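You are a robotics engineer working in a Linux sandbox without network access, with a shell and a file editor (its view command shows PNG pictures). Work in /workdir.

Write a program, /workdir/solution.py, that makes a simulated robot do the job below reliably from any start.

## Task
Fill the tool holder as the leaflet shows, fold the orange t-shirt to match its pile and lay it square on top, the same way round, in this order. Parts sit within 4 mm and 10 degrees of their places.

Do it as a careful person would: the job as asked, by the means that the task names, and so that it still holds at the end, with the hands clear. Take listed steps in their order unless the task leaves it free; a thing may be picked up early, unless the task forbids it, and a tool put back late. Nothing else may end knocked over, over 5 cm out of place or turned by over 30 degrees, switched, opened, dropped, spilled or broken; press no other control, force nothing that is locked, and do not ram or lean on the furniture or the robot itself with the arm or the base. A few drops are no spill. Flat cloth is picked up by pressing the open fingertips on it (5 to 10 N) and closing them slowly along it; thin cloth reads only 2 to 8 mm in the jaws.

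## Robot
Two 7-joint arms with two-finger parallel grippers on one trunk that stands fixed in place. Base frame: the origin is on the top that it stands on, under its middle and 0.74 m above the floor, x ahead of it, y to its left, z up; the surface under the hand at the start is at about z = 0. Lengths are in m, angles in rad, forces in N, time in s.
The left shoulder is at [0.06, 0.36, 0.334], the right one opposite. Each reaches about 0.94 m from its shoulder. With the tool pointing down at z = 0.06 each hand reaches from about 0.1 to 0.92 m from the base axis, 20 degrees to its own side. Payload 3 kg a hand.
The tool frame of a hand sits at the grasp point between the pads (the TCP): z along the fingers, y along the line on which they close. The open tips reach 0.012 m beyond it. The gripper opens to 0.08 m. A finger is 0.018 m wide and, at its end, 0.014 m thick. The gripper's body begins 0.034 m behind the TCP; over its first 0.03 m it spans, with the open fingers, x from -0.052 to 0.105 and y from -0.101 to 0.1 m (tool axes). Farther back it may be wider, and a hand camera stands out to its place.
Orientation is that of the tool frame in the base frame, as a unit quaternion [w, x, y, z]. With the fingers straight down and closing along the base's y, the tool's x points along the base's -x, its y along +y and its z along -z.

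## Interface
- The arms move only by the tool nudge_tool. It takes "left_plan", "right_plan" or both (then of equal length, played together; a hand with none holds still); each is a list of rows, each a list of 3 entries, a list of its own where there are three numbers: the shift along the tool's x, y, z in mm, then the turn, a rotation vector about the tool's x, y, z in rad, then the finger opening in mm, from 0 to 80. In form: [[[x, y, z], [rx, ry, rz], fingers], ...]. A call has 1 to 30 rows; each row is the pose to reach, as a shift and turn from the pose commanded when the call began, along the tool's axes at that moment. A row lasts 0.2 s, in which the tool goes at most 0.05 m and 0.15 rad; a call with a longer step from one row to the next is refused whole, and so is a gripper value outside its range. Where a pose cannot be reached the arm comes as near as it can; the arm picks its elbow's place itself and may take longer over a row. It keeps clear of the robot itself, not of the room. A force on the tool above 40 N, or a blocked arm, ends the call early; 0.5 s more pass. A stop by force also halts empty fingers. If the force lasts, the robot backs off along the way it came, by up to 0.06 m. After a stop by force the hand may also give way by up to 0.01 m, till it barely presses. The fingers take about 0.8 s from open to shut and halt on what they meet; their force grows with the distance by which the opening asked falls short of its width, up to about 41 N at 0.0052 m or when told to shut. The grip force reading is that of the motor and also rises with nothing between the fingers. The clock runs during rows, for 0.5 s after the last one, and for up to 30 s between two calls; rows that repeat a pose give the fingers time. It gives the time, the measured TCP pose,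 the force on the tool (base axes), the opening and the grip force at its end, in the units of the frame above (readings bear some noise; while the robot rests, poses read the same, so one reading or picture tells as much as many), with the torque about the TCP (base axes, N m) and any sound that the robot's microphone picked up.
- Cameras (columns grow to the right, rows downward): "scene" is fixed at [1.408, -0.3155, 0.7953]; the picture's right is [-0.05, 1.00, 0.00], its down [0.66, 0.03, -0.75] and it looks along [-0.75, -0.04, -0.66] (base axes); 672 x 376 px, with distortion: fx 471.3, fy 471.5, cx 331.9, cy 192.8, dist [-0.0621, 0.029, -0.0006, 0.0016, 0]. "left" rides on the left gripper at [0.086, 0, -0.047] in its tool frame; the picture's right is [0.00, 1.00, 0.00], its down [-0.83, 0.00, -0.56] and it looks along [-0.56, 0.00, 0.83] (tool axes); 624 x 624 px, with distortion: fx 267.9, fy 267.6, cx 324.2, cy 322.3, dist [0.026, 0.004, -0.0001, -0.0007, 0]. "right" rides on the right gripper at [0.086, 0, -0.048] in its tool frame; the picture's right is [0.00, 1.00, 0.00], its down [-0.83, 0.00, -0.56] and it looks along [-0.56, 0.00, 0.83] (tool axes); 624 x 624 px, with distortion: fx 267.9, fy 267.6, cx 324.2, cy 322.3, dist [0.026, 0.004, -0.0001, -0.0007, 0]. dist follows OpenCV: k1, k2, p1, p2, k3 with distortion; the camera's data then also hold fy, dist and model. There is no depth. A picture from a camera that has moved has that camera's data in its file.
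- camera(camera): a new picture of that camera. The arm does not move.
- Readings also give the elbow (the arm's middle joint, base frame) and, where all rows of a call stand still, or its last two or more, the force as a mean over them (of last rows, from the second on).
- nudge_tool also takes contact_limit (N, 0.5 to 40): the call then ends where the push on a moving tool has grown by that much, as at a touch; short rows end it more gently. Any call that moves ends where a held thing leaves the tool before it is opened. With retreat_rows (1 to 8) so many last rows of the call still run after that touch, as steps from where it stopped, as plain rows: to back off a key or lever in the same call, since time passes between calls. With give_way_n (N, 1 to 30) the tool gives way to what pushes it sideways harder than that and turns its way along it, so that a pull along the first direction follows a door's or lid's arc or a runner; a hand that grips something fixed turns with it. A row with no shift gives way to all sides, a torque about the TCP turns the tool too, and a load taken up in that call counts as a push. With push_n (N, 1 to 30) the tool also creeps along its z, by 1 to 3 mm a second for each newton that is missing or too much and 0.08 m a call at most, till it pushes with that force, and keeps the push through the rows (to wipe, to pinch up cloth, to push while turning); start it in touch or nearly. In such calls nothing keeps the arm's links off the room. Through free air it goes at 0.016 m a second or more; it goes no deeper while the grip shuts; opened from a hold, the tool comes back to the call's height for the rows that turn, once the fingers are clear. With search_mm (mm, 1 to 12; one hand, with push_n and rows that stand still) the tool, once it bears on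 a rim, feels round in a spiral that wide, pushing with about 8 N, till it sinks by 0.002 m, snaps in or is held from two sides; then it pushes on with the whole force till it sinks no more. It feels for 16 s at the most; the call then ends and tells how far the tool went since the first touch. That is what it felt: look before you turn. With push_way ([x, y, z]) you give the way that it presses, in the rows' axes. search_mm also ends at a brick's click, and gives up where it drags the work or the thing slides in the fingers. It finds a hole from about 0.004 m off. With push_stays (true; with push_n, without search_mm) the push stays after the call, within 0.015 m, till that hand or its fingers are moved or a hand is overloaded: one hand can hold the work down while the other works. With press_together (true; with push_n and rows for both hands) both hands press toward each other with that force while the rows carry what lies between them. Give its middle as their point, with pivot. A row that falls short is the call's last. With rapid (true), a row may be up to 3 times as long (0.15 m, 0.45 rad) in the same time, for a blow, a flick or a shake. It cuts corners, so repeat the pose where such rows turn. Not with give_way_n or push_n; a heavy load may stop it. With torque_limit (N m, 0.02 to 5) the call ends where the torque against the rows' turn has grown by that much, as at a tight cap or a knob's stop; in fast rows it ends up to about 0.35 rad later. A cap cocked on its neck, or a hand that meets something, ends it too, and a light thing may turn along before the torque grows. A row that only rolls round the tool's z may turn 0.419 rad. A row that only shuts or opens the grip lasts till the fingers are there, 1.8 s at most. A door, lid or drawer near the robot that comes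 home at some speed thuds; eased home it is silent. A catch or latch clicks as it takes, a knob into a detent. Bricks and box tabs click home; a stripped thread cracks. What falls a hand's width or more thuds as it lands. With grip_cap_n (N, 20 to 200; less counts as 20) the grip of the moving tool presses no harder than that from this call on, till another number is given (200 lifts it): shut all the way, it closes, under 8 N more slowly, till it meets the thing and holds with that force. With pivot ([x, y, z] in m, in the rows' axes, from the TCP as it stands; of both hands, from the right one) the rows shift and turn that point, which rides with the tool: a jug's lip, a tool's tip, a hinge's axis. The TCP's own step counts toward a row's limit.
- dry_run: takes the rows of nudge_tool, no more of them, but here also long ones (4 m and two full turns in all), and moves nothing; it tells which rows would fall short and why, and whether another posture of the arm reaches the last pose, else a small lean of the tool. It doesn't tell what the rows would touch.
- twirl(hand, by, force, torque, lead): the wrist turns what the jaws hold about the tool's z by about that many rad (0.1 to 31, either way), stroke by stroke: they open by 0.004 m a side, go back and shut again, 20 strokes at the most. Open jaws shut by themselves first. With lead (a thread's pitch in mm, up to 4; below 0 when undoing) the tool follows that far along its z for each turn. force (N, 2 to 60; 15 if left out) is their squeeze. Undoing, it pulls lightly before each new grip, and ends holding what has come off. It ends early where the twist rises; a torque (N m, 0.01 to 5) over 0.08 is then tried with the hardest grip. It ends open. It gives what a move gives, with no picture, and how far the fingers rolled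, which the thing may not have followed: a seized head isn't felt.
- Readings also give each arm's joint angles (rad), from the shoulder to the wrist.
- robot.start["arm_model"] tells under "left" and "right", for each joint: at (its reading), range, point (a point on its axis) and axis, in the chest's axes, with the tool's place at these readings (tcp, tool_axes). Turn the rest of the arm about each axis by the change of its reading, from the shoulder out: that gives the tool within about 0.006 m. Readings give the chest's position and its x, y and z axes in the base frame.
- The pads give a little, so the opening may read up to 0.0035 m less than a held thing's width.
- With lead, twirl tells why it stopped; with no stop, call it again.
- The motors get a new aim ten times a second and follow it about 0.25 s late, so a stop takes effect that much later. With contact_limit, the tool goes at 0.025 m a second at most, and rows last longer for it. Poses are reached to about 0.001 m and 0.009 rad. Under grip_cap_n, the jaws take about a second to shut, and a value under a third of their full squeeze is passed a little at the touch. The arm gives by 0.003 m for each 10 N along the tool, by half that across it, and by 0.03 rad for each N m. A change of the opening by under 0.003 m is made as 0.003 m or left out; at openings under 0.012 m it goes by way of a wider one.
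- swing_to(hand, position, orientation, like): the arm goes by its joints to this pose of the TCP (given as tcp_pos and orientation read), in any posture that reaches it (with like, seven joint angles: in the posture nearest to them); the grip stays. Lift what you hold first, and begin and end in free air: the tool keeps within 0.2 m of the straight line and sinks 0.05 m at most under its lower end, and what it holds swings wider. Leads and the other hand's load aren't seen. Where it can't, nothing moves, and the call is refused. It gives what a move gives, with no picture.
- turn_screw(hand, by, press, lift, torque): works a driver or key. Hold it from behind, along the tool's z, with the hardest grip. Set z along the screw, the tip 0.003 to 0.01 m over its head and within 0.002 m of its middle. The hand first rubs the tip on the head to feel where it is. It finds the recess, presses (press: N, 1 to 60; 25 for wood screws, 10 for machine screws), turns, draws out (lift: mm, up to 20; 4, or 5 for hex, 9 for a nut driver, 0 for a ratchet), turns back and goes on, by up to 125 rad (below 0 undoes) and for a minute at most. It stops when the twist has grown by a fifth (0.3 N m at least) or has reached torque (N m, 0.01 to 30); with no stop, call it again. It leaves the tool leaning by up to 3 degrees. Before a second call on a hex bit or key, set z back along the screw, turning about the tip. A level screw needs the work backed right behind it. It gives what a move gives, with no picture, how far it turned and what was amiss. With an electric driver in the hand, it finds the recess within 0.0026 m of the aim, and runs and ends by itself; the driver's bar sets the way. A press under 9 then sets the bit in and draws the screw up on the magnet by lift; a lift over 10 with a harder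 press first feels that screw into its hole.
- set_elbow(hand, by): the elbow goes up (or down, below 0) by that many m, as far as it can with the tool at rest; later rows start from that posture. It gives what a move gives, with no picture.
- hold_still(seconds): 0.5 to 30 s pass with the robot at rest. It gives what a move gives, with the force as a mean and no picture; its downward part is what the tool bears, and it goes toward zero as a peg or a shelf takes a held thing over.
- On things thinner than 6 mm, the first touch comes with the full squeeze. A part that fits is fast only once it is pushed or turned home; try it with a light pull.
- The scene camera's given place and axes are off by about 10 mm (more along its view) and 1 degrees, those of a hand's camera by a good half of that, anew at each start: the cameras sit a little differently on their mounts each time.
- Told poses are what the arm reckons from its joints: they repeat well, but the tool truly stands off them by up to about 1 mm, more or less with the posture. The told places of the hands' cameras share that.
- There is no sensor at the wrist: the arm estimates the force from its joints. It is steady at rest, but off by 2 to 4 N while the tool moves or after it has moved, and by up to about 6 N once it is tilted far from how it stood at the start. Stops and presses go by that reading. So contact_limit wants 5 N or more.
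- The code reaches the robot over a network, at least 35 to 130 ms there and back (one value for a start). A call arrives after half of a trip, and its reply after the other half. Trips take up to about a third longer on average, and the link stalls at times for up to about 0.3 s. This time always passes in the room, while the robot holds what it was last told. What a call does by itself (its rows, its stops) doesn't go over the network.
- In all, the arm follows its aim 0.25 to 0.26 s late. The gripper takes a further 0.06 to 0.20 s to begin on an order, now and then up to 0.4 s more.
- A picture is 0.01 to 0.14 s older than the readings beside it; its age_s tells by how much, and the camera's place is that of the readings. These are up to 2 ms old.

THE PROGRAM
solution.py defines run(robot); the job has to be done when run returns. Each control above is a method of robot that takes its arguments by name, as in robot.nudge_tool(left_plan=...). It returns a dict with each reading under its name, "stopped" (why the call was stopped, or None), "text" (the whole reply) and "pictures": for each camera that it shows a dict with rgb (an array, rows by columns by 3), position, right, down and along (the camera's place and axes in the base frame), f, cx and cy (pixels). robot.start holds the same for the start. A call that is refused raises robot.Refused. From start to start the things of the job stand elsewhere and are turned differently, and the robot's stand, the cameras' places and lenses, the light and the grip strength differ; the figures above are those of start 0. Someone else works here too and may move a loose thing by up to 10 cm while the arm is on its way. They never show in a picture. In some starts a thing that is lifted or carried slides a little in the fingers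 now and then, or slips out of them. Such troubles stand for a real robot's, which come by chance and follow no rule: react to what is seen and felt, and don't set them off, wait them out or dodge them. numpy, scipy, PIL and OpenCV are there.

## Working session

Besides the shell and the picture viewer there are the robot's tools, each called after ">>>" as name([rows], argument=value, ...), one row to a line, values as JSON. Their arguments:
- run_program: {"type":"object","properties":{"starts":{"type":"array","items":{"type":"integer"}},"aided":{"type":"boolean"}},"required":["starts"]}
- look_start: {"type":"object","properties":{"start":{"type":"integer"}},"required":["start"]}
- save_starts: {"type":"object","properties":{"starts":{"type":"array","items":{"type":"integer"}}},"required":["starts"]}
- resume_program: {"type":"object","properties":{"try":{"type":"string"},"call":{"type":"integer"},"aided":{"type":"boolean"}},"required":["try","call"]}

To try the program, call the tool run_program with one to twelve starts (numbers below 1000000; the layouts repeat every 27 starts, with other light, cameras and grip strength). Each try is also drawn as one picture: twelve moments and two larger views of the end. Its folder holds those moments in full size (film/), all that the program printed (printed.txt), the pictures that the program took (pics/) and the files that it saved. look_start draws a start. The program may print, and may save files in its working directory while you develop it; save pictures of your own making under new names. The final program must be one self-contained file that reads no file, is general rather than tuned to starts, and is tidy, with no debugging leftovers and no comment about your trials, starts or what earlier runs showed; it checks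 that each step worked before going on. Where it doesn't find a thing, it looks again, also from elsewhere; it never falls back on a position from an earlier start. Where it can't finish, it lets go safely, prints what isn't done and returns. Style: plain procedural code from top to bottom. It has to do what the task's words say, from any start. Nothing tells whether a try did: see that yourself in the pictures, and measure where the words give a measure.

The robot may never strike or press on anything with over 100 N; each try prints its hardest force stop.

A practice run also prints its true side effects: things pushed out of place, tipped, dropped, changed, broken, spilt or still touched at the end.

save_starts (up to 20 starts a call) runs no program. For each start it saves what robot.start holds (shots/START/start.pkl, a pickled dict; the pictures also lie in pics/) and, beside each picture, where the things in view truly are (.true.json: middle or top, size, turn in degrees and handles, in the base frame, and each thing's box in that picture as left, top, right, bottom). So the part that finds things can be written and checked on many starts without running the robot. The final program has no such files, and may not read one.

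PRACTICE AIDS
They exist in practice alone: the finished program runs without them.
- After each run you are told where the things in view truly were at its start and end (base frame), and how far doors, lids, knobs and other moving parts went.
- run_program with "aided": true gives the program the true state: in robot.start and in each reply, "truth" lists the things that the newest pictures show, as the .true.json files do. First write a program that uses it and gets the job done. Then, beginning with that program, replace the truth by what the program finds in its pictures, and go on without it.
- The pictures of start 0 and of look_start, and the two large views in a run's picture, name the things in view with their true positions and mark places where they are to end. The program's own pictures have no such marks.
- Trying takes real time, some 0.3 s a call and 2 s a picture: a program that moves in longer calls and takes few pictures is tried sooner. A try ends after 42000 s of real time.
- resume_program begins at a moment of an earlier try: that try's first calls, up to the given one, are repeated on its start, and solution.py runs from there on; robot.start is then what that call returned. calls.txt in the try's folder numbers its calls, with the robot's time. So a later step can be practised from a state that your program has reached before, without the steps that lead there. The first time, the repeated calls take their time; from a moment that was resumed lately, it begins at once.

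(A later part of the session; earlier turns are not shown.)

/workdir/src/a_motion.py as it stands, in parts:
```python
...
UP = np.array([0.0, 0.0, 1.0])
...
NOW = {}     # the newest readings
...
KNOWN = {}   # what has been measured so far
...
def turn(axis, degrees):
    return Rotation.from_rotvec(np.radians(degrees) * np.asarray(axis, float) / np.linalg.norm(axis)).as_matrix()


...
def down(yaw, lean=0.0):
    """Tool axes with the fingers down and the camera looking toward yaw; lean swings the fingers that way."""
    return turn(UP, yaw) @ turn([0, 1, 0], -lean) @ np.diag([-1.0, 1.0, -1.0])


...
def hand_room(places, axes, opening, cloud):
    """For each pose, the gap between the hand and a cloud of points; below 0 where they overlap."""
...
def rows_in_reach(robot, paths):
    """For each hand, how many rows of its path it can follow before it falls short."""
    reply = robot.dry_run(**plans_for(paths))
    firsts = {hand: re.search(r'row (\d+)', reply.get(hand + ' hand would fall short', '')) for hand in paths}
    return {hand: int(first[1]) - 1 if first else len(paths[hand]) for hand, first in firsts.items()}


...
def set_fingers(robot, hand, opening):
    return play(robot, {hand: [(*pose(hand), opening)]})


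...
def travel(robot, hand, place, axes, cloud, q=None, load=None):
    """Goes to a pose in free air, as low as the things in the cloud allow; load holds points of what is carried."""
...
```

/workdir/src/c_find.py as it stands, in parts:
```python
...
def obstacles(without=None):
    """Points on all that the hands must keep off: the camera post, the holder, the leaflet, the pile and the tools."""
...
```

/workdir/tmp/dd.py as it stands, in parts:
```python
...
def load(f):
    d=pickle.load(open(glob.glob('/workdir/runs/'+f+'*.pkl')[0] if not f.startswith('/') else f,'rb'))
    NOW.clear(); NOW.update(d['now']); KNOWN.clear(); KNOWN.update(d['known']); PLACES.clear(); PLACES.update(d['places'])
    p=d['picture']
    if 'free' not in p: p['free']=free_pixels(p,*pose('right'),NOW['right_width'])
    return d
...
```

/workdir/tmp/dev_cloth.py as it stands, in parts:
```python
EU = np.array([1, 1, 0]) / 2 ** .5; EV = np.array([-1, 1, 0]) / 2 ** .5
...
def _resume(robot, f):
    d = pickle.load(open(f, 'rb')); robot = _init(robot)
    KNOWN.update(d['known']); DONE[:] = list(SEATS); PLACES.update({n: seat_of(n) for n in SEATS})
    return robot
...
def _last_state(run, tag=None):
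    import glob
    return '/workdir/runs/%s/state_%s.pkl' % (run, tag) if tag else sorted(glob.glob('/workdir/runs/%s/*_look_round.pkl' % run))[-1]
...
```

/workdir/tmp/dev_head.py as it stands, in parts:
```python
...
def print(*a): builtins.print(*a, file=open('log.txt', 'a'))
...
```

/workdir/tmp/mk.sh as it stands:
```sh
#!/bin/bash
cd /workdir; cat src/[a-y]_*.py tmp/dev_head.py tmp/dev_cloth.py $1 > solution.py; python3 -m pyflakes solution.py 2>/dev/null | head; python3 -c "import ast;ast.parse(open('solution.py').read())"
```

>>> resume_program(try="046_start16", call=264, aided=true)

```text
start 16: the program ran to its end; ended at 446 s after 140 calls; force stops 0; side effects: none; picture: runs/050_start16/film.png
truly, at the start (base frame, m): chalk reel middle [0.907, -0.34, 0.016], turned 130.0 degrees; pocket tape middle [0.83, -0.376, 0.015], turned 130.0 degrees; plumb bob middle [0.762, -0.334, 0.013], turned 133.0 degrees; white crayon middle [0.69, -0.322, 0.009], turned 134.0 degrees; black crayon middle [0.648, -0.254, 0.009], turned 130.0 degrees; chalk flask middle [0.866, -0.433, 0.051], turned 132.0 degrees; orange t-shirt middle [0.418, -0.19, 0.002], its own corners (two of the hem, then the upper outer ends) [[0.473, 0.122, 0.002], [0.73, -0.136, 0.003], [0.522, -0.474, 0.003], [0.134, -0.086, 0.003]], the middle of its top edge [0.26, -0.349, 0.002], 100% lying open; folded orange t-shirt middle [0.187, 0.146, 0.031], turned 154.0 degrees; folded orange t-shirt middle [0.195, 0.141, 0.01], turned 151.0 degrees
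truly, at the end (base frame, m): chalk reel middle [0.765, -0.497, 0.053], turned 135.0 degrees; pocket tape middle [0.686, -0.417, 0.052], turned -145.0 degrees; plumb bob middle [0.666, -0.514, 0.049], turned -45.0 degrees; white crayon middle [0.739, -0.583, 0.064], turned -19.0 degrees; black crayon middle [0.706, -0.55, 0.064], turned -2.0 degrees; chalk flask middle [0.626, -0.47, 0.059], turned 107.0 degrees; orange t-shirt middle [0.432, -0.09, 0.005], its own corners (two of the hem, then the upper outer ends) [[0.589, 0.113, 0.003], [0.608, 0.087, 0.002], [0.31, -0.143, 0.021], [0.382, -0.21, 0.015]], the middle of its top edge [0.282, -0.253, 0.002], 51% lying open; folded orange t-shirt middle [0.195, 0.141, 0.01], turned 151.0 degrees; folded orange t-shirt middle [0.187, 0.146, 0.031], turned 154.0 degrees; tool holder leaflet middle [0.568, -0.758, 0.133], turned 133.0 degrees
```

```bash
cd /workdir/tmp; r=$(ls ../runs | tail -1); cat ../runs/$r/log.txt
```

```text
True [0.574, 0.422, -0.045, 2.122, 0.37, 1.154, 0.33]
pile 16 0.235 -0.029 19
   lean -30 [-1, 30, 50, 60, 70]
   lean -45 [30, 50, 70, 80, 90]
   lean -58 [30, 60, 80, 80, 90]
pile 9 0.219 -0.018 15
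   lean -30 [-1, 30, 40, 60, 60]
   lean -45 [20, 50, 60, 70, 80]
   lean -58 [30, 50, 70, 80, 80]
pile 10 0.225 -0.016 9
   lean -30 [30, 40, 60, 70, 70]
   lean -45 [40, 60, 80, 80, 90]
   lean -58 [50, 80, 80, 80, 90]
pile 14 0.258 -0.036 17
   lean -30 [30, 50, 70, 80, 80]
   lean -45 [60, 70, 90, 100, 100]
   lean -58 [60, 90, 90, 100, 100]
pile 2 0.233 -0.001 -5
   lean -30 [60, 70, 80, 80, 80]
   lean -45 [80, 90, 100, 100, 100]
   lean -58 [90, 90, 100, 100, 100]
pile 0 0.296 0.006 0
   lean -30 [80, 80, 80, 80, 80]
   lean -45 [120, 120, 120, 110, 100]
   lean -58 [120, 120, 120, 110, 100]
pile 18 0.229 0.008 -20
   lean -30 [100, 100, 110, 100, 90]
   lean -45 [120, 120, 120, 120, 110]
   lean -58 [120, 120, 120, 120, 120]
pile 4 0.233 -0.011 -21
   lean -30 [120, 120, 120, 120, 110]
   lean -45 [120, 120, 120, 120, 120]
   lean -58 [120, 120, 120, 120, 120]
pile 25 0.293 -0.085 2
   lean -30 [120, 120, 120, 120, 120]
   lean -45 [120, 120, 120, 120, 120]
   lean -58 [120, 120, 120, 120, 120]
```

```bash
cd /workdir; cat > tmp/r1.py <<'E'

def run(robot):
    robot = _resume(robot, _last_state('048_start16', 'f'))
    origin, axes, outline = KNOWN['_shirt']
    piles = np.load('/workdir/tmp/piles.npy')
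    set_fingers(robot, 'left', 30); set_fingers(robot, 'right', 30)
    print(travel(robot, 'right', origin + axes @ [0.045, 0.07, 0.1], axes @ down(0, 0), obstacles()), NOW['right_joint angles'])
    print(travel(robot, 'left', origin + axes @ [0.21, 0.07, 0.1], axes @ down(-85, -35), obstacles()), NOW['left_joint angles'])
    KNOWN.pop('pile'); post = obstacles()[:216]
    for k in (18, 11, 4, 0, 12, 9, 16, 25):
        u, v, yaw = piles[k]; yaw = yaw % 180 - 90
        middle, square = u * EU + v * EV, turn(UP, 45 + yaw)
        print('pile', k, round(u, 3), round(v, 3), round(yaw))
        for lean, roll in ((-10, 5), (5, 5), (-10, 20), (5, 20)):
            row = []
            for y0 in (0, 15, 30, 45, 60):
                last = {'right': square @ turn(UP, y0) @ turn([1, 0, 0], roll) @ down(0, lean), 'left': square @ down(-85, -45)}
                ys = np.arange(0.02, 0.105, 0.01)
                paths = {h: [(middle + square @ [x, -0.2, 0.11], last[h], 30)] + [(middle + square @ [x, min(y, top), 0.078], last[h], 30) for y in ys]
                         for h, x, top in (('left', 0.089, 0.065), ('right', -0.075, 1))}
                n = rows_in_reach(robot, paths)
                way = np.array([middle + square @ [-0.075, y, 0.078] for y in np.arange(-0.2, 0.08, 0.02)])
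                room = hand_room(way, np.array([last['right']] * len(way)), 75, post).min()
                row.append('%3d%s(%2d)' % (round(1000 * ys[n['right'] - 2]) if n['right'] > 1 else -1, '*' if n['left'] < 10 else ' ', 1000 * room))
            print('   lean', '%3d' % lean, 'roll', '%2d' % roll, *row)
E
tmp/mk.sh tmp/r1.py
```

```text
(no output)
```

>>> resume_program(try="046_start16", call=264, aided=true)

```text
start 16: the program ran to its end; ended at 449 s after 166 calls; force stops 0; side effects: none; picture: runs/051_start16/film.png
truly, at the start (base frame, m): chalk reel middle [0.907, -0.34, 0.016], turned 130.0 degrees; pocket tape middle [0.83, -0.376, 0.015], turned 130.0 degrees; plumb bob middle [0.762, -0.334, 0.013], turned 133.0 degrees; white crayon middle [0.69, -0.322, 0.009], turned 134.0 degrees; black crayon middle [0.648, -0.254, 0.009], turned 130.0 degrees; chalk flask middle [0.866, -0.433, 0.051], turned 132.0 degrees; orange t-shirt middle [0.418, -0.19, 0.002], its own corners (two of the hem, then the upper outer ends) [[0.473, 0.122, 0.002], [0.73, -0.136, 0.003], [0.522, -0.474, 0.003], [0.134, -0.086, 0.003]], the middle of its top edge [0.26, -0.349, 0.002], 100% lying open; folded orange t-shirt middle [0.187, 0.146, 0.031], turned 154.0 degrees; folded orange t-shirt middle [0.195, 0.141, 0.01], turned 151.0 degrees
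truly, at the end (base frame, m): chalk reel middle [0.765, -0.497, 0.053], turned 135.0 degrees; pocket tape middle [0.686, -0.417, 0.052], turned -145.0 degrees; plumb bob middle [0.666, -0.514, 0.049], turned -45.0 degrees; white crayon middle [0.739, -0.583, 0.064], turned -19.0 degrees; black crayon middle [0.706, -0.55, 0.064], turned -2.0 degrees; chalk flask middle [0.626, -0.47, 0.059], turned 107.0 degrees; orange t-shirt middle [0.432, -0.09, 0.005], its own corners (two of the hem, then the upper outer ends) [[0.589, 0.113, 0.003], [0.608, 0.087, 0.002], [0.31, -0.143, 0.021], [0.382, -0.21, 0.015]], the middle of its top edge [0.282, -0.253, 0.002], 51% lying open; folded orange t-shirt middle [0.187, 0.146, 0.031], turned 154.0 degrees; folded orange t-shirt middle [0.195, 0.141, 0.01], turned 151.0 degrees
```

```bash
cd /workdir/tmp; r=$(ls ../runs | tail -1); cat ../runs/$r/log.txt
```

```text
True [0.813, 0.133, -0.019, 2.642, 0.024, 0.368, -0.239]
True [0.679, 0.49, -0.087, 1.998, 0.112, 1.265, 0.049]
pile 18 0.229 0.008 -20
   lean -10 roll  5  -1 (11)  40 (12)  60 (16)  60 (20)  60 (13)
   lean   5 roll  5  -1 (-5)  -1 (-2)  -1 ( 5)  -1 (14)  -1 (12)
   lean -10 roll 20  40 ( 7)  50 (13)  -1*(22)  -1*(29) 100 (27)
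   lean   5 roll 20  30 (-3)  70 ( 1)  -1 ( 7)  80 (16)  80 (19)
pile 11 0.256 0.007 -15
   lean -10 roll  5  -1 (38)  30 (32)  60 (37)  50 (40)  40 (37)
   lean   5 roll  5  20 (12)  40 (15)  70 (21)  -1 (26)  -1 (29)
   lean -10 roll 20  -1 (29)  -1 (36)  -1*(37)  -1*(47)  -1*(49)
   lean   5 roll 20  40 (12)  60 (16)  -1 (22)  70 (27)  70 (40)
pile 4 0.233 -0.011 -21
   lean -10 roll  5 100 (15)  50 (17)  70 (19)  60 (31)  60 (20)
   lean   5 roll  5  40 ( 3)  60 ( 6)  90 (12)  90 (15)  90 (18)
   lean -10 roll 20  50 (15)  60 (19)  80*(24)  80*(31)  70 (32)
   lean   5 roll 20  60 ( 2)  70 ( 8) 100 (11) 100 (18)  90 (27)
pile 0 0.296 0.006 0
   lean -10 roll  5 100 (64)  40 (57)  60 (58)  50 (65)  50 (61)
   lean   5 roll  5  30 (63)  60 (54)  70 (57)  70 (65)  70 (60)
   lean -10 roll 20  40 (63)  50 (65)  70 (69) 100 (77) 100 (73)
   lean   5 roll 20  50 (61)  70 (53)  80 (58)  80 (67)  70 (68)
pile 12 0.275 0.004 -5
   lean -10 roll  5 100 (46)  40 (51)  70 (53)  60 (53)  60 (44)
   lean   5 roll  5  40 (40)  70 (34)  80 (37)  80 (48)  80 (44)
   lean -10 roll 20  40 (44)  60 (51)  80 (58) 100 (65)  -1 (60)
   lean   5 roll 20  50 (39)  80 (35)  90 (39)  80 (50)  80 (62)
pile 9 0.219 -0.018 15
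   lean -10 roll  5 100 (10) 100 (12) 100 (18)  70 (20) 100 (16)
   lean   5 roll  5 100 (-5) 100 (-1) 100 (14) 100 (16) 100 (11)
   lean -10 roll 20 100 ( 9) 100 (16) 100*(28) 100*(34) 100*(23)
   lean   5 roll 20 100 (-4) 100 ( 6) 100 (17) 100 (26) 100 (21)
pile 16 0.235 -0.029 19
   lean -10 roll  5 100 (15) 100 (22) 100 (40)  -1 (31) 100 (19)
   lean   5 roll  5 100 ( 1) 100 (13) 100 (24) 100 (22) 100 (16)
   lean -10 roll 20 100 (17) 100 (28) 100*(41) 100*(33) 100*(30)
   lean   5 roll 20 100 ( 5) 100 (16) 100 (27) 100 (29) 100 (29)
pile 25 0.293 -0.085 2
   lean -10 roll  5 100 (58) 100 (56) 100 (61) 100 (63) 100 (57)
   lean   5 roll  5 100 (58) 100 (49) 100 (62) 100 (60) 100 (57)
   lean -10 roll 20 100 (59) 100 (67)  -1 (77)  -1 (77)  -1 (68)
   lean   5 roll 20 100 (58) 100 (51) 100 (63) 100 (71) 100 (66)
```

```bash
cd /workdir; ls; ls src tmp | head -100; cat tmp/mk.sh; cat tmp/dev_head.py; cat tmp/dev_cloth.py; cat tmp/r1.py
```

```text
pics
runs
shots
solution.py
src
start0
tmp
src:
a_motion.py
b_camera.py
c_find.py
d_tools.py
e_cloth.py
f_shirt.py

tmp:
G.npy
a.py
arm.py
brief.py
cal.py
cs.py
data.py
dd.py
dev_cloth.py
dev_droop.py
dev_gather.py
dev_head.py
dev_tools.py
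f_shirt_pageturn.py
fin.py
fitgeo.py
geo.py
kin.py
kin2.py
last.sh
lib0.py
lib1.py
mk.sh
mounts.pkl
o.png
o2.png
p1.txt
p2.txt
piles.npy
pk.py
r1.py
r2.py
raw.py
see.py
sh.py
shapes.py
sheet.py
sheet0.png
sheet1.png
sheet2.png
show2.py
show3.py
show_fit.py
show_paint.py
sv.py
t_find.py
t_find2.py
t_hold.py
t_hov2.py
t_hover.py
t_lay.py
t_pale.py
t_plan.py
t_rand.py
t_reach.py
t_reach2.py
t_reg.py
t_seat.py
t_shape.py
t_tri.py
tools_only_v1.py
v1.py
view.py
vis.py
#!/bin/bash
cd /workdir; cat src/[a-y]_*.py tmp/dev_head.py tmp/dev_cloth.py $1 > solution.py; python3 -m pyflakes solution.py 2>/dev/null | head; python3 -c "import ast;ast.parse(open('solution.py').read())"


import pickle, builtins, sys
LOG = []
def print(*a): builtins.print(*a, file=open('log.txt', 'a'))
def _wrap(robot):
    class R:
        start, Refused = robot.start, robot.Refused
        def __getattr__(self, k):
            f = getattr(robot, k)
            def g(**kw):
                try: r = f(**kw)
                except robot.Refused as e:
                    print('   refused', k, kw.get('hand'), str(e)[:200]); raise
                if k == 'camera':
                    NOW['truth'] = r.get('truth', [])
                elif k != 'dry_run':
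                    r.pop('truth', None)
                    if r['stopped']: print('   stop', r['clock'], k, {a: b for a, b in kw.items() if 'plan' not in a and k != 'swing_to'}, r['stopped'][:75], np.round(r['right_tcp_pos'], 3))
                    extra = [l for l in r['text'].split('\n') if any(w in l for w in ('sound', 'heard', 'went', 'short', 'thud', 'click', 'reach'))]
                    if extra: print('   text', r['clock'], [e[:160] for e in extra])
                return r
            return g
    return R()

_photo = photo
def photo(robot, *a):
    p = _photo(robot, *a); f = sys._getframe(1)
    keep = {k: f.f_locals[k] for k in ('name', 'hold', 'inserted') if k in f.f_locals}
    tag = f.f_code.co_name
    pickle.dump(dict(picture={k: v for k, v in p.items() if k != 'free'}, now={k: v for k, v in NOW.items() if k != 'pictures'}, known=KNOWN, places=PLACES, done=DONE, tag=tag, **keep), open('%02d_%s.pkl' % (len(LOG), tag), 'wb')); LOG.append(tag)
    t = next((t for t in NOW.get('truth', []) if t['name'] == keep.get('name')), None)
    print('  ', len(LOG) - 1, tag, keep.get('name'), NOW['clock'], t and (t['centre'], 'yaw', t['yaw'], 'tilt', t['tilt'], 'foot', t['foot_top_z'][0]))
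    return p

def _init(robot):
    NOW.update(robot.start); GRIP.update({h: 1000 * NOW[h + '_width'] for h in HANDS})
    if 'arm_model' in robot.start: KNOWN.update(arms=robot.start['arm_model'], mount=np.zeros(6))
    return _wrap(robot)

EU = np.array([1, 1, 0]) / 2 ** .5; EV = np.array([-1, 1, 0]) / 2 ** .5
np.set_printoptions(precision=3, suppress=True, linewidth=200)
def uv(p): p = np.asarray(p); return np.stack([p[..., :2] @ EU[:2], p[..., :2] @ EV[:2]], -1)
def show(tag):
    print('  ', tag, NOW['clock'], *[f"| {h[0]} {np.r_[uv(pose(h)[0]), pose(h)[0][2]]} F{NOW[h + '_contact_force']} w{NOW[h + '_width']}" for h in HANDS])
def peek(robot, tag, cams=('right', 'left')):
    for c in cams:
        cv2.imwrite('peek_%02d_%s_%s.jpg' % (len(LOG), tag, c), robot.camera(camera=c)['pictures'][c]['rgb'][..., ::-1])
def _resume(robot, f):
    d = pickle.load(open(f, 'rb')); robot = _init(robot)
    KNOWN.update(d['known']); DONE[:] = list(SEATS); PLACES.update({n: seat_of(n) for n in SEATS})
    return robot
def _keep(tag):
    pickle.dump(dict(known=KNOWN), open('state_%s.pkl' % tag, 'wb')); print('STATE', tag, NOW['clock'])
def _last_state(run, tag=None):
    import glob
    return '/workdir/runs/%s/state_%s.pkl' % (run, tag) if tag else sorted(glob.glob('/workdir/runs/%s/*_look_round.pkl' % run))[-1]
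def _steps(robot, first):
    "runs the shirt's steps from a state on"
    shirt = KNOWN.get('_shirt')
    def keep(tag): KNOWN['_shirt'] = shirt; _keep(tag)
    if first < 'a':
        spot = find_shirts(robot); measure_pile(robot); shirt = measure_shirt(robot, spot, None, 0.003); keep('a')
    if first < 'b': shirt = fold_side(robot, shirt, 1); keep('b')
    if first < 'c': shirt = fold_side(robot, shirt, -1); keep('c')
    if first < 'd': shirt = draw_from_base(robot, shirt); keep('d')
    if first < 'e': shirt = fold_collar(robot, shirt); keep('e')
    if first < 'f': shirt = turn_round(robot, shirt); keep('f')
    if first < 'g': shirt = draw_onto_pile(robot, shirt); keep('g')
    look_down(robot, KNOWN['pile'][0], 0.05, 0)

def run(robot):
    robot = _resume(robot, _last_state('048_start16', 'f'))
    origin, axes, outline = KNOWN['_shirt']
    piles = np.load('/workdir/tmp/piles.npy')
    set_fingers(robot, 'left', 30); set_fingers(robot, 'right', 30)
    print(travel(robot, 'right', origin + axes @ [0.045, 0.07, 0.1], axes @ down(0, 0), obstacles()), NOW['right_joint angles'])
    print(travel(robot, 'left', origin + axes @ [0.21, 0.07, 0.1], axes @ down(-85, -35), obstacles()), NOW['left_joint angles'])
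    KNOWN.pop('pile'); post = obstacles()[:216]
    for k in (18, 11, 4, 0, 12, 9, 16, 25):
        u, v, yaw = piles[k]; yaw = yaw % 180 - 90
        middle, square = u * EU + v * EV, turn(UP, 45 + yaw)
        print('pile', k, round(u, 3), round(v, 3), round(yaw))
        for lean, roll in ((-10, 5), (5, 5), (-10, 20), (5, 20)):
            row = []
            for y0 in (0, 15, 30, 45, 60):
                last = {'right': square @ turn(UP, y0) @ turn([1, 0, 0], roll) @ down(0, lean), 'left': square @ down(-85, -45)}
                ys = np.arange(0.02, 0.105, 0.01)
                paths = {h: [(middle + square @ [x, -0.2, 0.11], last[h], 30)] + [(middle + square @ [x, min(y, top), 0.078], last[h], 30) for y in ys]
                         for h, x, top in (('left', 0.089, 0.065), ('right', -0.075, 1))}
                n = rows_in_reach(robot, paths)
                way = np.array([middle + square @ [-0.075, y, 0.078] for y in np.arange(-0.2, 0.08, 0.02)])
                room = hand_room(way, np.array([last['right']] * len(way)), 75, post).min()
                row.append('%3d%s(%2d)' % (round(1000 * ys[n['right'] - 2]) if n['right'] > 1 else -1, '*' if n['left'] < 10 else ' ', 1000 * room))
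            print('   lean', '%3d' % lean, 'roll', '%2d' % roll, *row)
```

```bash
cd /workdir; cat src/a_motion.py src/b_camera.py
```

```text
"""Fills the tool holder as the leaflet shows, then folds the t-shirt and lays it on its pile."""
import re
import time
from functools import cache
from itertools import product

import cv2
import numpy as np
from scipy.ndimage import gaussian_filter1d, map_coordinates
from scipy.optimize import least_squares, minimize
from scipy.spatial import ConvexHull
from scipy.spatial.transform import Rotation

UP = np.array([0.0, 0.0, 1.0])
HANDS = ('left', 'right')
NOW = {}     # the newest readings
GRIP = {}    # the opening last asked of each hand, in mm
KNOWN = {}   # what has been measured so far
PLACES = {}  # where each tool was last seen, as (foot, axes)
DONE = []    # the steps that are done and checked


# ---------------------------------------------------------------- geometry

def turn(axis, degrees):
    return Rotation.from_rotvec(np.radians(degrees) * np.asarray(axis, float) / np.linalg.norm(axis)).as_matrix()


def heading(direction):
    return np.degrees(np.arctan2(direction[1], direction[0]))


def down(yaw, lean=0.0):
    """Tool axes with the fingers down and the camera looking toward yaw; lean swings the fingers that way."""
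    return turn(UP, yaw) @ turn([0, 1, 0], -lean) @ np.diag([-1.0, 1.0, -1.0])


def angle_between(axes, other):
    return np.degrees(Rotation.from_matrix(axes.T @ other).magnitude())


def ramp(x, zero, one):
    return np.clip((x - zero) / (one - zero), 0, 1)


def grid(xs, ys):
    return np.dstack(np.meshgrid(xs, ys))


def at_height(points, z):
    return np.concatenate([points[..., :2], np.full(points.shape[:-1] + (1,), z)], -1)


def ring(radius, z, corners=20):
    w = np.arange(corners) * 2 * np.pi / corners
    return np.c_[radius * np.cos(w), radius * np.sin(w), np.full(corners, z)]


# ---------------------------------------------------------------- the arms' shape and joints

def hand_boxes(opening):
    """Fingers, palm, camera, mounts and flange as (low corner, high corner) in the tool frame."""
    y = opening / 2000
    finger = np.array([[[-0.009, y, -0.009], [0.009, y + 0.014, 0.012]],
                       [[-0.01, y + 0.002, -0.02], [0.01, y + 0.02, -0.009]],
                       [[-0.011, y + 0.004, -0.036], [0.011, y + 0.027, -0.02]]])
    body = [[[-0.021, -0.102, -0.16], [0.021, 0.102, -0.034]], [[0.07, -0.015, -0.087], [0.11, 0.015, -0.036]],
            [[0.02, -0.008, -0.1], [0.08, 0.008, -0.07]], [[-0.052, -0.021, -0.11], [-0.02, 0.021, -0.042]],
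            [[-0.046, -0.046, -0.24], [0.046, 0.046, -0.108]]]
    return np.concatenate([finger, np.sort(finger * [1, -1, 1], 1), body])


def box_corners(box):
    return np.array(np.meshgrid(*box.T)).reshape(3, -1).T


def hand_room(places, axes, opening, cloud):
    """For each pose, the gap between the hand and a cloud of points; below 0 where they overlap."""
    cloud = cloud[np.linalg.norm(cloud - places.mean(0), axis=1) < 0.27 + np.ptp(places, axis=0).max()]
    local = ((cloud - places[:, None]) @ axes).astype(np.float32).transpose(2, 0, 1)
    gaps = [np.max([np.maximum(a - x, x - b) for x, a, b in zip(local, low, high)], 0).min(1, initial=1)
            for low, high in hand_boxes(opening).astype(np.float32)]
    return np.min(gaps, 0)


def lowest_point(axes, opening):
    """How far the hand reaches below its grasp point."""
    return -min((box_corners(box) @ axes[2]).min() for box in hand_boxes(opening))


def chain(hand, q):
    """Tool places, tool axes, joint points and joint axes for a stack of postures."""
    model = KNOWN['arms'][hand]
    axes, shift = np.tile(np.eye(3), (len(q), 1, 1)), np.tile(NOW['chest position'], (len(q), 1))
    points, hinges = [], []
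    for point, hinge, change in zip(np.array(model['point']), np.array(model['axis']), (q - model['at']).T):
        points.append(axes @ point + shift)
        hinges.append(axes @ hinge)
        axes = axes @ Rotation.from_rotvec(change[:, None] * hinge / np.linalg.norm(hinge)).as_matrix()
        shift = points[-1] - axes @ point
    return axes @ model['tcp'] + shift, axes @ np.transpose(model['tool_axes']), np.stack(points, 1), np.stack(hinges, 1)


def arm_room(hand, q, cloud):
    """For each posture, the gap between the elbow, forearm or wrist and a cloud of points or the bench."""
    tips, tool, points, hinges = chain(hand, q)
    elbow, wrist, side = points[:, 3], points[:, 5], hinges[:, 5] * 0.06
    balls = np.stack([elbow, (2 * elbow + wrist) / 3, (elbow + 2 * wrist) / 3, wrist + side, wrist - side,
                      tips - 0.21 * tool[:, :, 2]], 1)
    squares = (balls ** 2).sum(2)[..., None] - 2 * balls @ cloud.T + (cloud ** 2).sum(1)
    return np.minimum(np.sqrt(abs(squares.min((1, 2)))), balls[..., 2].min(1)) - 0.065


def joint_range(hand):
    low, high = np.array(KNOWN['arms'][hand]['range']).T
    low[3] = 0.45  # a straighter elbow gains no reach
    return low, high


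def strain(hand, q):
    low, high = joint_range(hand)
    near_stops = np.maximum(0.4 - np.minimum(q - low, high - q), 0)
    return 10 * (near_stops ** 2).sum(-1) + 0.15 * q[..., 2] ** 2 + 0.02 * q[..., 4] ** 2


def solve(hand, places, axes, q, easing=45):
    """Postures that reach the poses, found from the postures q, and by how much they miss."""
    low, high = joint_range(hand)
    for k in range(easing + 15):
        tips, tool, points, hinges = chain(hand, q)
        miss = np.c_[places - tips, 0.3 * Rotation.from_matrix(axes @ tool.transpose(0, 2, 1)).as_rotvec()]
        rates = np.concatenate([np.cross(hinges, tips[:, None] - points), 0.3 * hinges], 2)
        free = np.clip(np.minimum(q - low, high - q) / 0.15, 0.02, 1)
        ease = 4 * free * (k < easing) * np.stack([strain(hand, q - d) - strain(hand, q + d) for d in np.eye(7) / 100], 1)
        weighted = rates * free[..., None]
        rest = miss[..., None] - rates.transpose(0, 2, 1) @ ease[..., None]
        step = ease + (weighted @ np.linalg.solve(rates.transpose(0, 2, 1) @ weighted + 2e-4 * np.eye(6), rest))[..., 0]
        q = np.clip(q + step / np.maximum(1, abs(step).max(1, keepdims=True) / 0.3), low + 0.02, high - 0.02)
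    return q, np.linalg.norm(miss, axis=1)


def postures(hand, places, axes, cloud):
    """The easiest posture for each pose and its cost; a cost over 2 means that the pose is out of reach."""
    model = KNOWN['arms'][hand]
    wrists = places - 0.21 * axes[:, :, 2] - model['point'][0]
    bearings = model['axis'][0][2] * np.arctan2(wrists[:, 1], wrists[:, 0])
    seeds = np.array([[-0.7 * swivel, 0.6, swivel, 1.7, -0.6 * swivel, 0.9, roll]
                      for swivel in (0, -0.8, 0.8) for roll in (-0.8, -2.9, 1.3)])
    q = (seeds + bearings[:, None, None] * np.eye(7)[0]).reshape(-1, 7)
    q, miss = solve(hand, places.repeat(len(seeds), 0), axes.repeat(len(seeds), 0), q)
    cost = strain(hand, q) + 2000 * np.maximum(miss - 5e-4, 0) + 2.5 * ramp(arm_room(hand, q, cloud), 0.02, 0)
    cost = cost.reshape(len(places), -1)
    return q.reshape(len(places), -1, 7)[np.arange(len(places)), cost.argmin(1)], cost.min(1)


# ---------------------------------------------------------------- moving

def pose(hand):
    axes = Rotation.from_quat(np.roll(NOW[hand + '_orientation'], -1)).as_matrix()
    return np.array(NOW[hand + '_tcp_pos']), axes


def plans_for(paths):
    """Paths of (place, axes, opening) rows as the robot takes them."""
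    plans = {}
    for hand, path in paths.items():
        origin, frame = pose(hand)
        plans[hand + '_plan'] = [[((place - origin) @ frame * 1000).tolist(), Rotation.from_matrix(frame.T @ axes).as_rotvec().tolist(),
                                  min(float(opening), 80)] for place, axes, opening in path]
    return plans


def play(robot, paths, **options):
    """Runs paths of (place, axes, opening) rows, one for each hand. Tells whether they ran to their end."""
    for first in range(0, len(next(iter(paths.values()))), 30):
        parts = {hand: path[first:first + 30] for hand, path in paths.items()}
        NOW.update(robot.nudge_tool(**plans_for(parts), **options))
        GRIP.update({hand: min(part[-1][2], 80) for hand, part in parts.items()})
        if NOW['stopped'] or max(np.linalg.norm(pose(hand)[0] - part[-1][0]) for hand, part in parts.items()) > 0.015:
            return False
    return True


def rows_in_reach(robot, paths):
    """For each hand, how many rows of its path it can follow before it falls short."""
    reply = robot.dry_run(**plans_for(paths))
    firsts = {hand: re.search(r'row (\d+)', reply.get(hand + ' hand would fall short', '')) for hand in paths}
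    return {hand: int(first[1]) - 1 if first else len(paths[hand]) for hand, first in firsts.items()}


def rows_through(ways, step):
    """Even rows from where the hands are through their (place, axes, opening) way points."""
    paths = {hand: [(*pose(hand), GRIP[hand])] for hand in ways}
    for goals in zip(*ways.values()):
        legs = [(path[-1], goal) for path, goal in zip(paths.values(), goals)]
        count = 1 + int(max(max(np.linalg.norm(b[0] - a[0]) / step, angle_between(a[1], b[1]) / 7) for a, b in legs))
        for path, (a, b) in zip(paths.values(), legs):
            twist = Rotation.from_matrix(a[1].T @ b[1]).as_rotvec()
            path += [(a[0] + t * (b[0] - a[0]), a[1] @ Rotation.from_rotvec(t * twist).as_matrix(), b[2])
                     for t in np.arange(1, count + 1) / count]
    return {hand: path[1:] for hand, path in paths.items()}


def move(robot, hand, place, axes=None, opening=None, step=0.03, **options):
    goal = place, pose(hand)[1] if axes is None else axes, GRIP[hand] if opening is None else opening
    return play(robot, rows_through({hand: [goal]}, step), **options)


def set_fingers(robot, hand, opening):
    return play(robot, {hand: [(*pose(hand), opening)]})


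def rise(robot, hand, z):
    place = pose(hand)[0]
    return place[2] > z - 0.005 or move(robot, hand, at_height(place, z))


def swing(robot, hand, q):
    """Goes straight through the joints' angles to a posture, in shorter swings if a long one is refused."""
    start = np.array(NOW[hand + '_joint angles'])
    return swing_in_parts(robot, hand, start, q, 3)


def swing_in_parts(robot, hand, start, q, halvings):
    (place,), (axes,) = chain(hand, q[None])[:2]
    quaternion = np.roll(Rotation.from_matrix(axes).as_quat(), 1)
    if abs(q - start).max() < 2 or not halvings:
        try:
            NOW.update(robot.swing_to(hand=hand, position=place.tolist(), orientation=quaternion.tolist(), like=q.tolist()))
            return not NOW['stopped']
        except robot.Refused:
            if not halvings:
                return False
    middle = (start + q) / 2
    return swing_in_parts(robot, hand, start, middle, halvings - 1) and swing_in_parts(robot, hand, middle, q, halvings - 1)


def travel(robot, hand, place, axes, cloud, q=None, load=None):
    """Goes to a pose in free air, as low as the things in the cloud allow; load holds points of what is carried."""
    if q is None:
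        q = postures(hand, place[None], axes[None], cloud)[0][0]
    origin, frame = pose(hand)
    load = np.zeros((1, 3)) if load is None else load
    for z in np.arange(0.06, 0.4, 0.03):
        ends = np.array([at_height(p, max(p[2], z)) for p in (origin, place)])
        first, last = solve(hand, ends, np.array([frame, axes]), np.array([NOW[hand + '_joint angles'], q]), 5)[0]
        way = np.linspace(first, last, 25)
        places, turns = chain(hand, way)[:2]
        carried = (load @ turns.transpose(0, 2, 1) + places[:, None]).reshape(-1, 3)
        room = min(hand_room(places, turns, 80, cloud).min(), arm_room(hand, way, cloud).min(), carried[:, 2].min() - 0.01,
                   np.linalg.norm(carried[::7, None] - cloud, axis=2).min())
        if room > 0.018:
            break
    return rise(robot, hand, z) and swing(robot, hand, last) and move(robot, hand, place, axes)


# ---------------------------------------------------------------- the hand camera

def mounted(picture, mount):
    """The picture with its camera's place and axes set right by a small shift and turn on the mount."""
    axes = np.array([picture['right'], picture['down'], picture['along']])
    return dict(picture, place=picture['position'] + mount[:3] @ axes, axes=cv2.Rodrigues(mount[3:6])[0] @ axes)


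def project(picture, points):
    local = (points - picture['place']) @ picture['axes'].T
    x, y = np.moveaxis(local[..., :2] / np.maximum(local[..., 2:], 1e-3), -1, 0)
    k1, k2, p1, p2, k3 = picture['dist']
    r = np.minimum(x * x + y * y, 4)
    bend = 1 + r * (k1 + r * (k2 + r * k3))
    return np.stack([(x * bend + 2 * p1 * x * y + p2 * (r + 2 * x * x)) * picture['f'] + picture['cx'],
                     (y * bend + 2 * p2 * x * y + p1 * (r + 2 * y * y)) * picture['fy'] + picture['cy']], -1)


def sample(image, pixels):
    return cv2.remap(image, np.atleast_2d(pixels).astype(np.float32).reshape(len(pixels), -1, 2), None, cv2.INTER_LINEAR)


def tones(rgb):
    """Warmth, greenness and lightness of each pixel; shade changes the first two little."""
    red, green, blue = np.log(cv2.GaussianBlur(rgb.astype(np.float32), (0, 0), 0.7) + 4).transpose(2, 0, 1)
    return np.dstack([red - blue, green - (red + blue) / 2, (red + green + blue) / 3])


def bench_tone(picture):
    """The tone of the blue bench where it is lit."""
    pixels = tones(picture['rgb'])[picture['free'] > 0]
    pixels = pixels[(pixels[:, 0] < -0.1) & (abs(pixels[:, 1]) < 0.12)]
    return np.median(pixels[pixels[:, 2] > np.percentile(pixels[:, 2], 97) - 0.35], 0)


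def free_pixels(picture, place, axes, width):
    """1 where the hand itself does not hide the view."""
    hidden = np.zeros(picture['rgb'].shape[:2], np.uint8)
    for box in hand_boxes(width * 1000)[:6]:
        pixels = project(picture, box_corners(box) @ axes.T + place)
        cv2.fillConvexPoly(hidden, cv2.convexHull(pixels.astype(np.int32)), 1)
    hidden[530:] = 1
    return 1 - cv2.dilate(hidden, np.ones((11, 11)), borderValue=1).astype(np.float32)


def photo(robot):
    time.sleep(0.3)
    picture = mounted(robot.camera(camera='right')['pictures']['right'], KNOWN['mount'])
    picture['free'] = free_pixels(picture, *pose('right'), NOW['right_width'])
    return picture


def edge_map(picture, blur):
    """Where edges run, faint or strong, as vectors of a length near 1 at twice the angle of the edges' normals."""
    image = np.log(cv2.GaussianBlur(picture['rgb'].astype(np.float32), (0, 0), blur) + 12)
    image = 2 * image - image.mean(2, keepdims=True)
    slopes = (cv2.Sobel(image, -1, 1, 0) + 1j * cv2.Sobel(image, -1, 0, 1)) * blur / 7
    power = (abs(slopes) ** 2).sum(2)
    doubled = (slopes ** 2).sum(2) / (0.4 * power + 1.2 * cv2.GaussianBlur(power, (0, 0), 2.2 * blur) + 0.001) * picture['free']
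    return np.dstack([doubled.real, doubled.imag]).astype(np.float32)


def colours(picture):
    """How surely each pixel has each of the colours that matter, from 0 to 1, and where edges run."""
    warm, green, light = (tones(picture['rgb']) - KNOWN['bench']).astype(np.float32).transpose(2, 0, 1)
    shade = np.minimum(light, 0)
    return {'grey': ramp(warm - 0.12 * shade, 0.14, 0.3) * ramp(warm, 0.75, 0.58) * ramp(abs(green), 0.14, 0.08),
            'red': ramp(-green - 0.1 * warm, 0.04, 0.14) * ramp(warm, 0.1, 0.4),
            'brass': ramp(green - 0.06 * warm, 0.04, 0.12) * ramp(warm, 0.5, 0.9),
            'blue': ramp(warm - 0.1 * shade, -0.28, -0.52),
            'green': ramp(green, 0.06, 0.18) * ramp(warm, 0.8, 0.55),
            'lit': ramp(light, -1.9, -1.1), 'light': light, 'edges': edge_map(picture, max(0.9, 0.2 / picture['place'][2]))}


def cover(row_sums, pixels):
    """The sum of a map, given by its running sums along the rows, over the hull of some pixels, and the hull's area."""
    hull = cv2.convexHull(pixels.astype(np.float32))[:, 0]
    hull = np.roll(hull, -hull[:, 1].argmin(), 0)
    k = hull[:, 1].argmax()
    pitch = (hull[k, 1] - hull[0, 1]) / 60
    y = hull[0, 1] + pitch * (np.arange(60) + 0.5)
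    x = np.array([np.interp(y, side[:, 1], side[:, 0]) for side in (hull[:k + 1], np.vstack([hull[k:], hull[:1]])[::-1])])
    sums = map_coordinates(row_sums, [np.array([y, y]), np.clip(x - 0.5, 0, row_sums.shape[1] - 1)], order=1)
    return (sums[0] - sums[1]).sum() * pitch, max((x[0] - x[1]).sum() * pitch, 1)


def edges_near(picture, points, tangents, reach):
    """For each point of an outline the pixel of the nearest sharp edge, the edge's normal and whether there is one."""
    pixels = project(picture, points)
    along = project(picture, points + 1e-3 * tangents) - pixels
    along /= np.linalg.norm(along, axis=1, keepdims=True) + 1e-9
    normals = np.c_[along[:, 1], -along[:, 0]]
    steps = np.arange(-reach - 2, reach + 2.1, 0.5)
    image = picture['rgb'].astype(np.float32)
    profile = sum(sample(image, (pixels + k * along)[:, None] + steps[:, None] * normals[:, None]) for k in (-1, 0, 1)) / 3
    slope = np.linalg.norm(gaussian_filter1d(profile, 1.5, axis=1, order=1), axis=2)
    peaks = (slope >= np.roll(slope, 1, 1)) & (slope > np.roll(slope, -1, 1)) & (abs(steps) <= reach)
    score = peaks * slope / (np.linalg.norm(gaussian_filter1d(profile, 6, axis=1), axis=2) + 25) * (1 - (steps / reach) ** 2 / 2)
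    rows, best = np.arange(len(points)), np.clip(score.argmax(1), 1, len(steps) - 2)
    before, peak, after = (slope[rows, best + k] for k in (-1, 0, 1))
    offsets = steps[best] + 0.25 * (before - after) / np.minimum(before - 2 * peak + after, -1e-6)
    return pixels + offsets[:, None] * normals, normals, (score[rows, best] > 0.02) & (sample(picture['free'], pixels)[:, 0] > 0.9)
```

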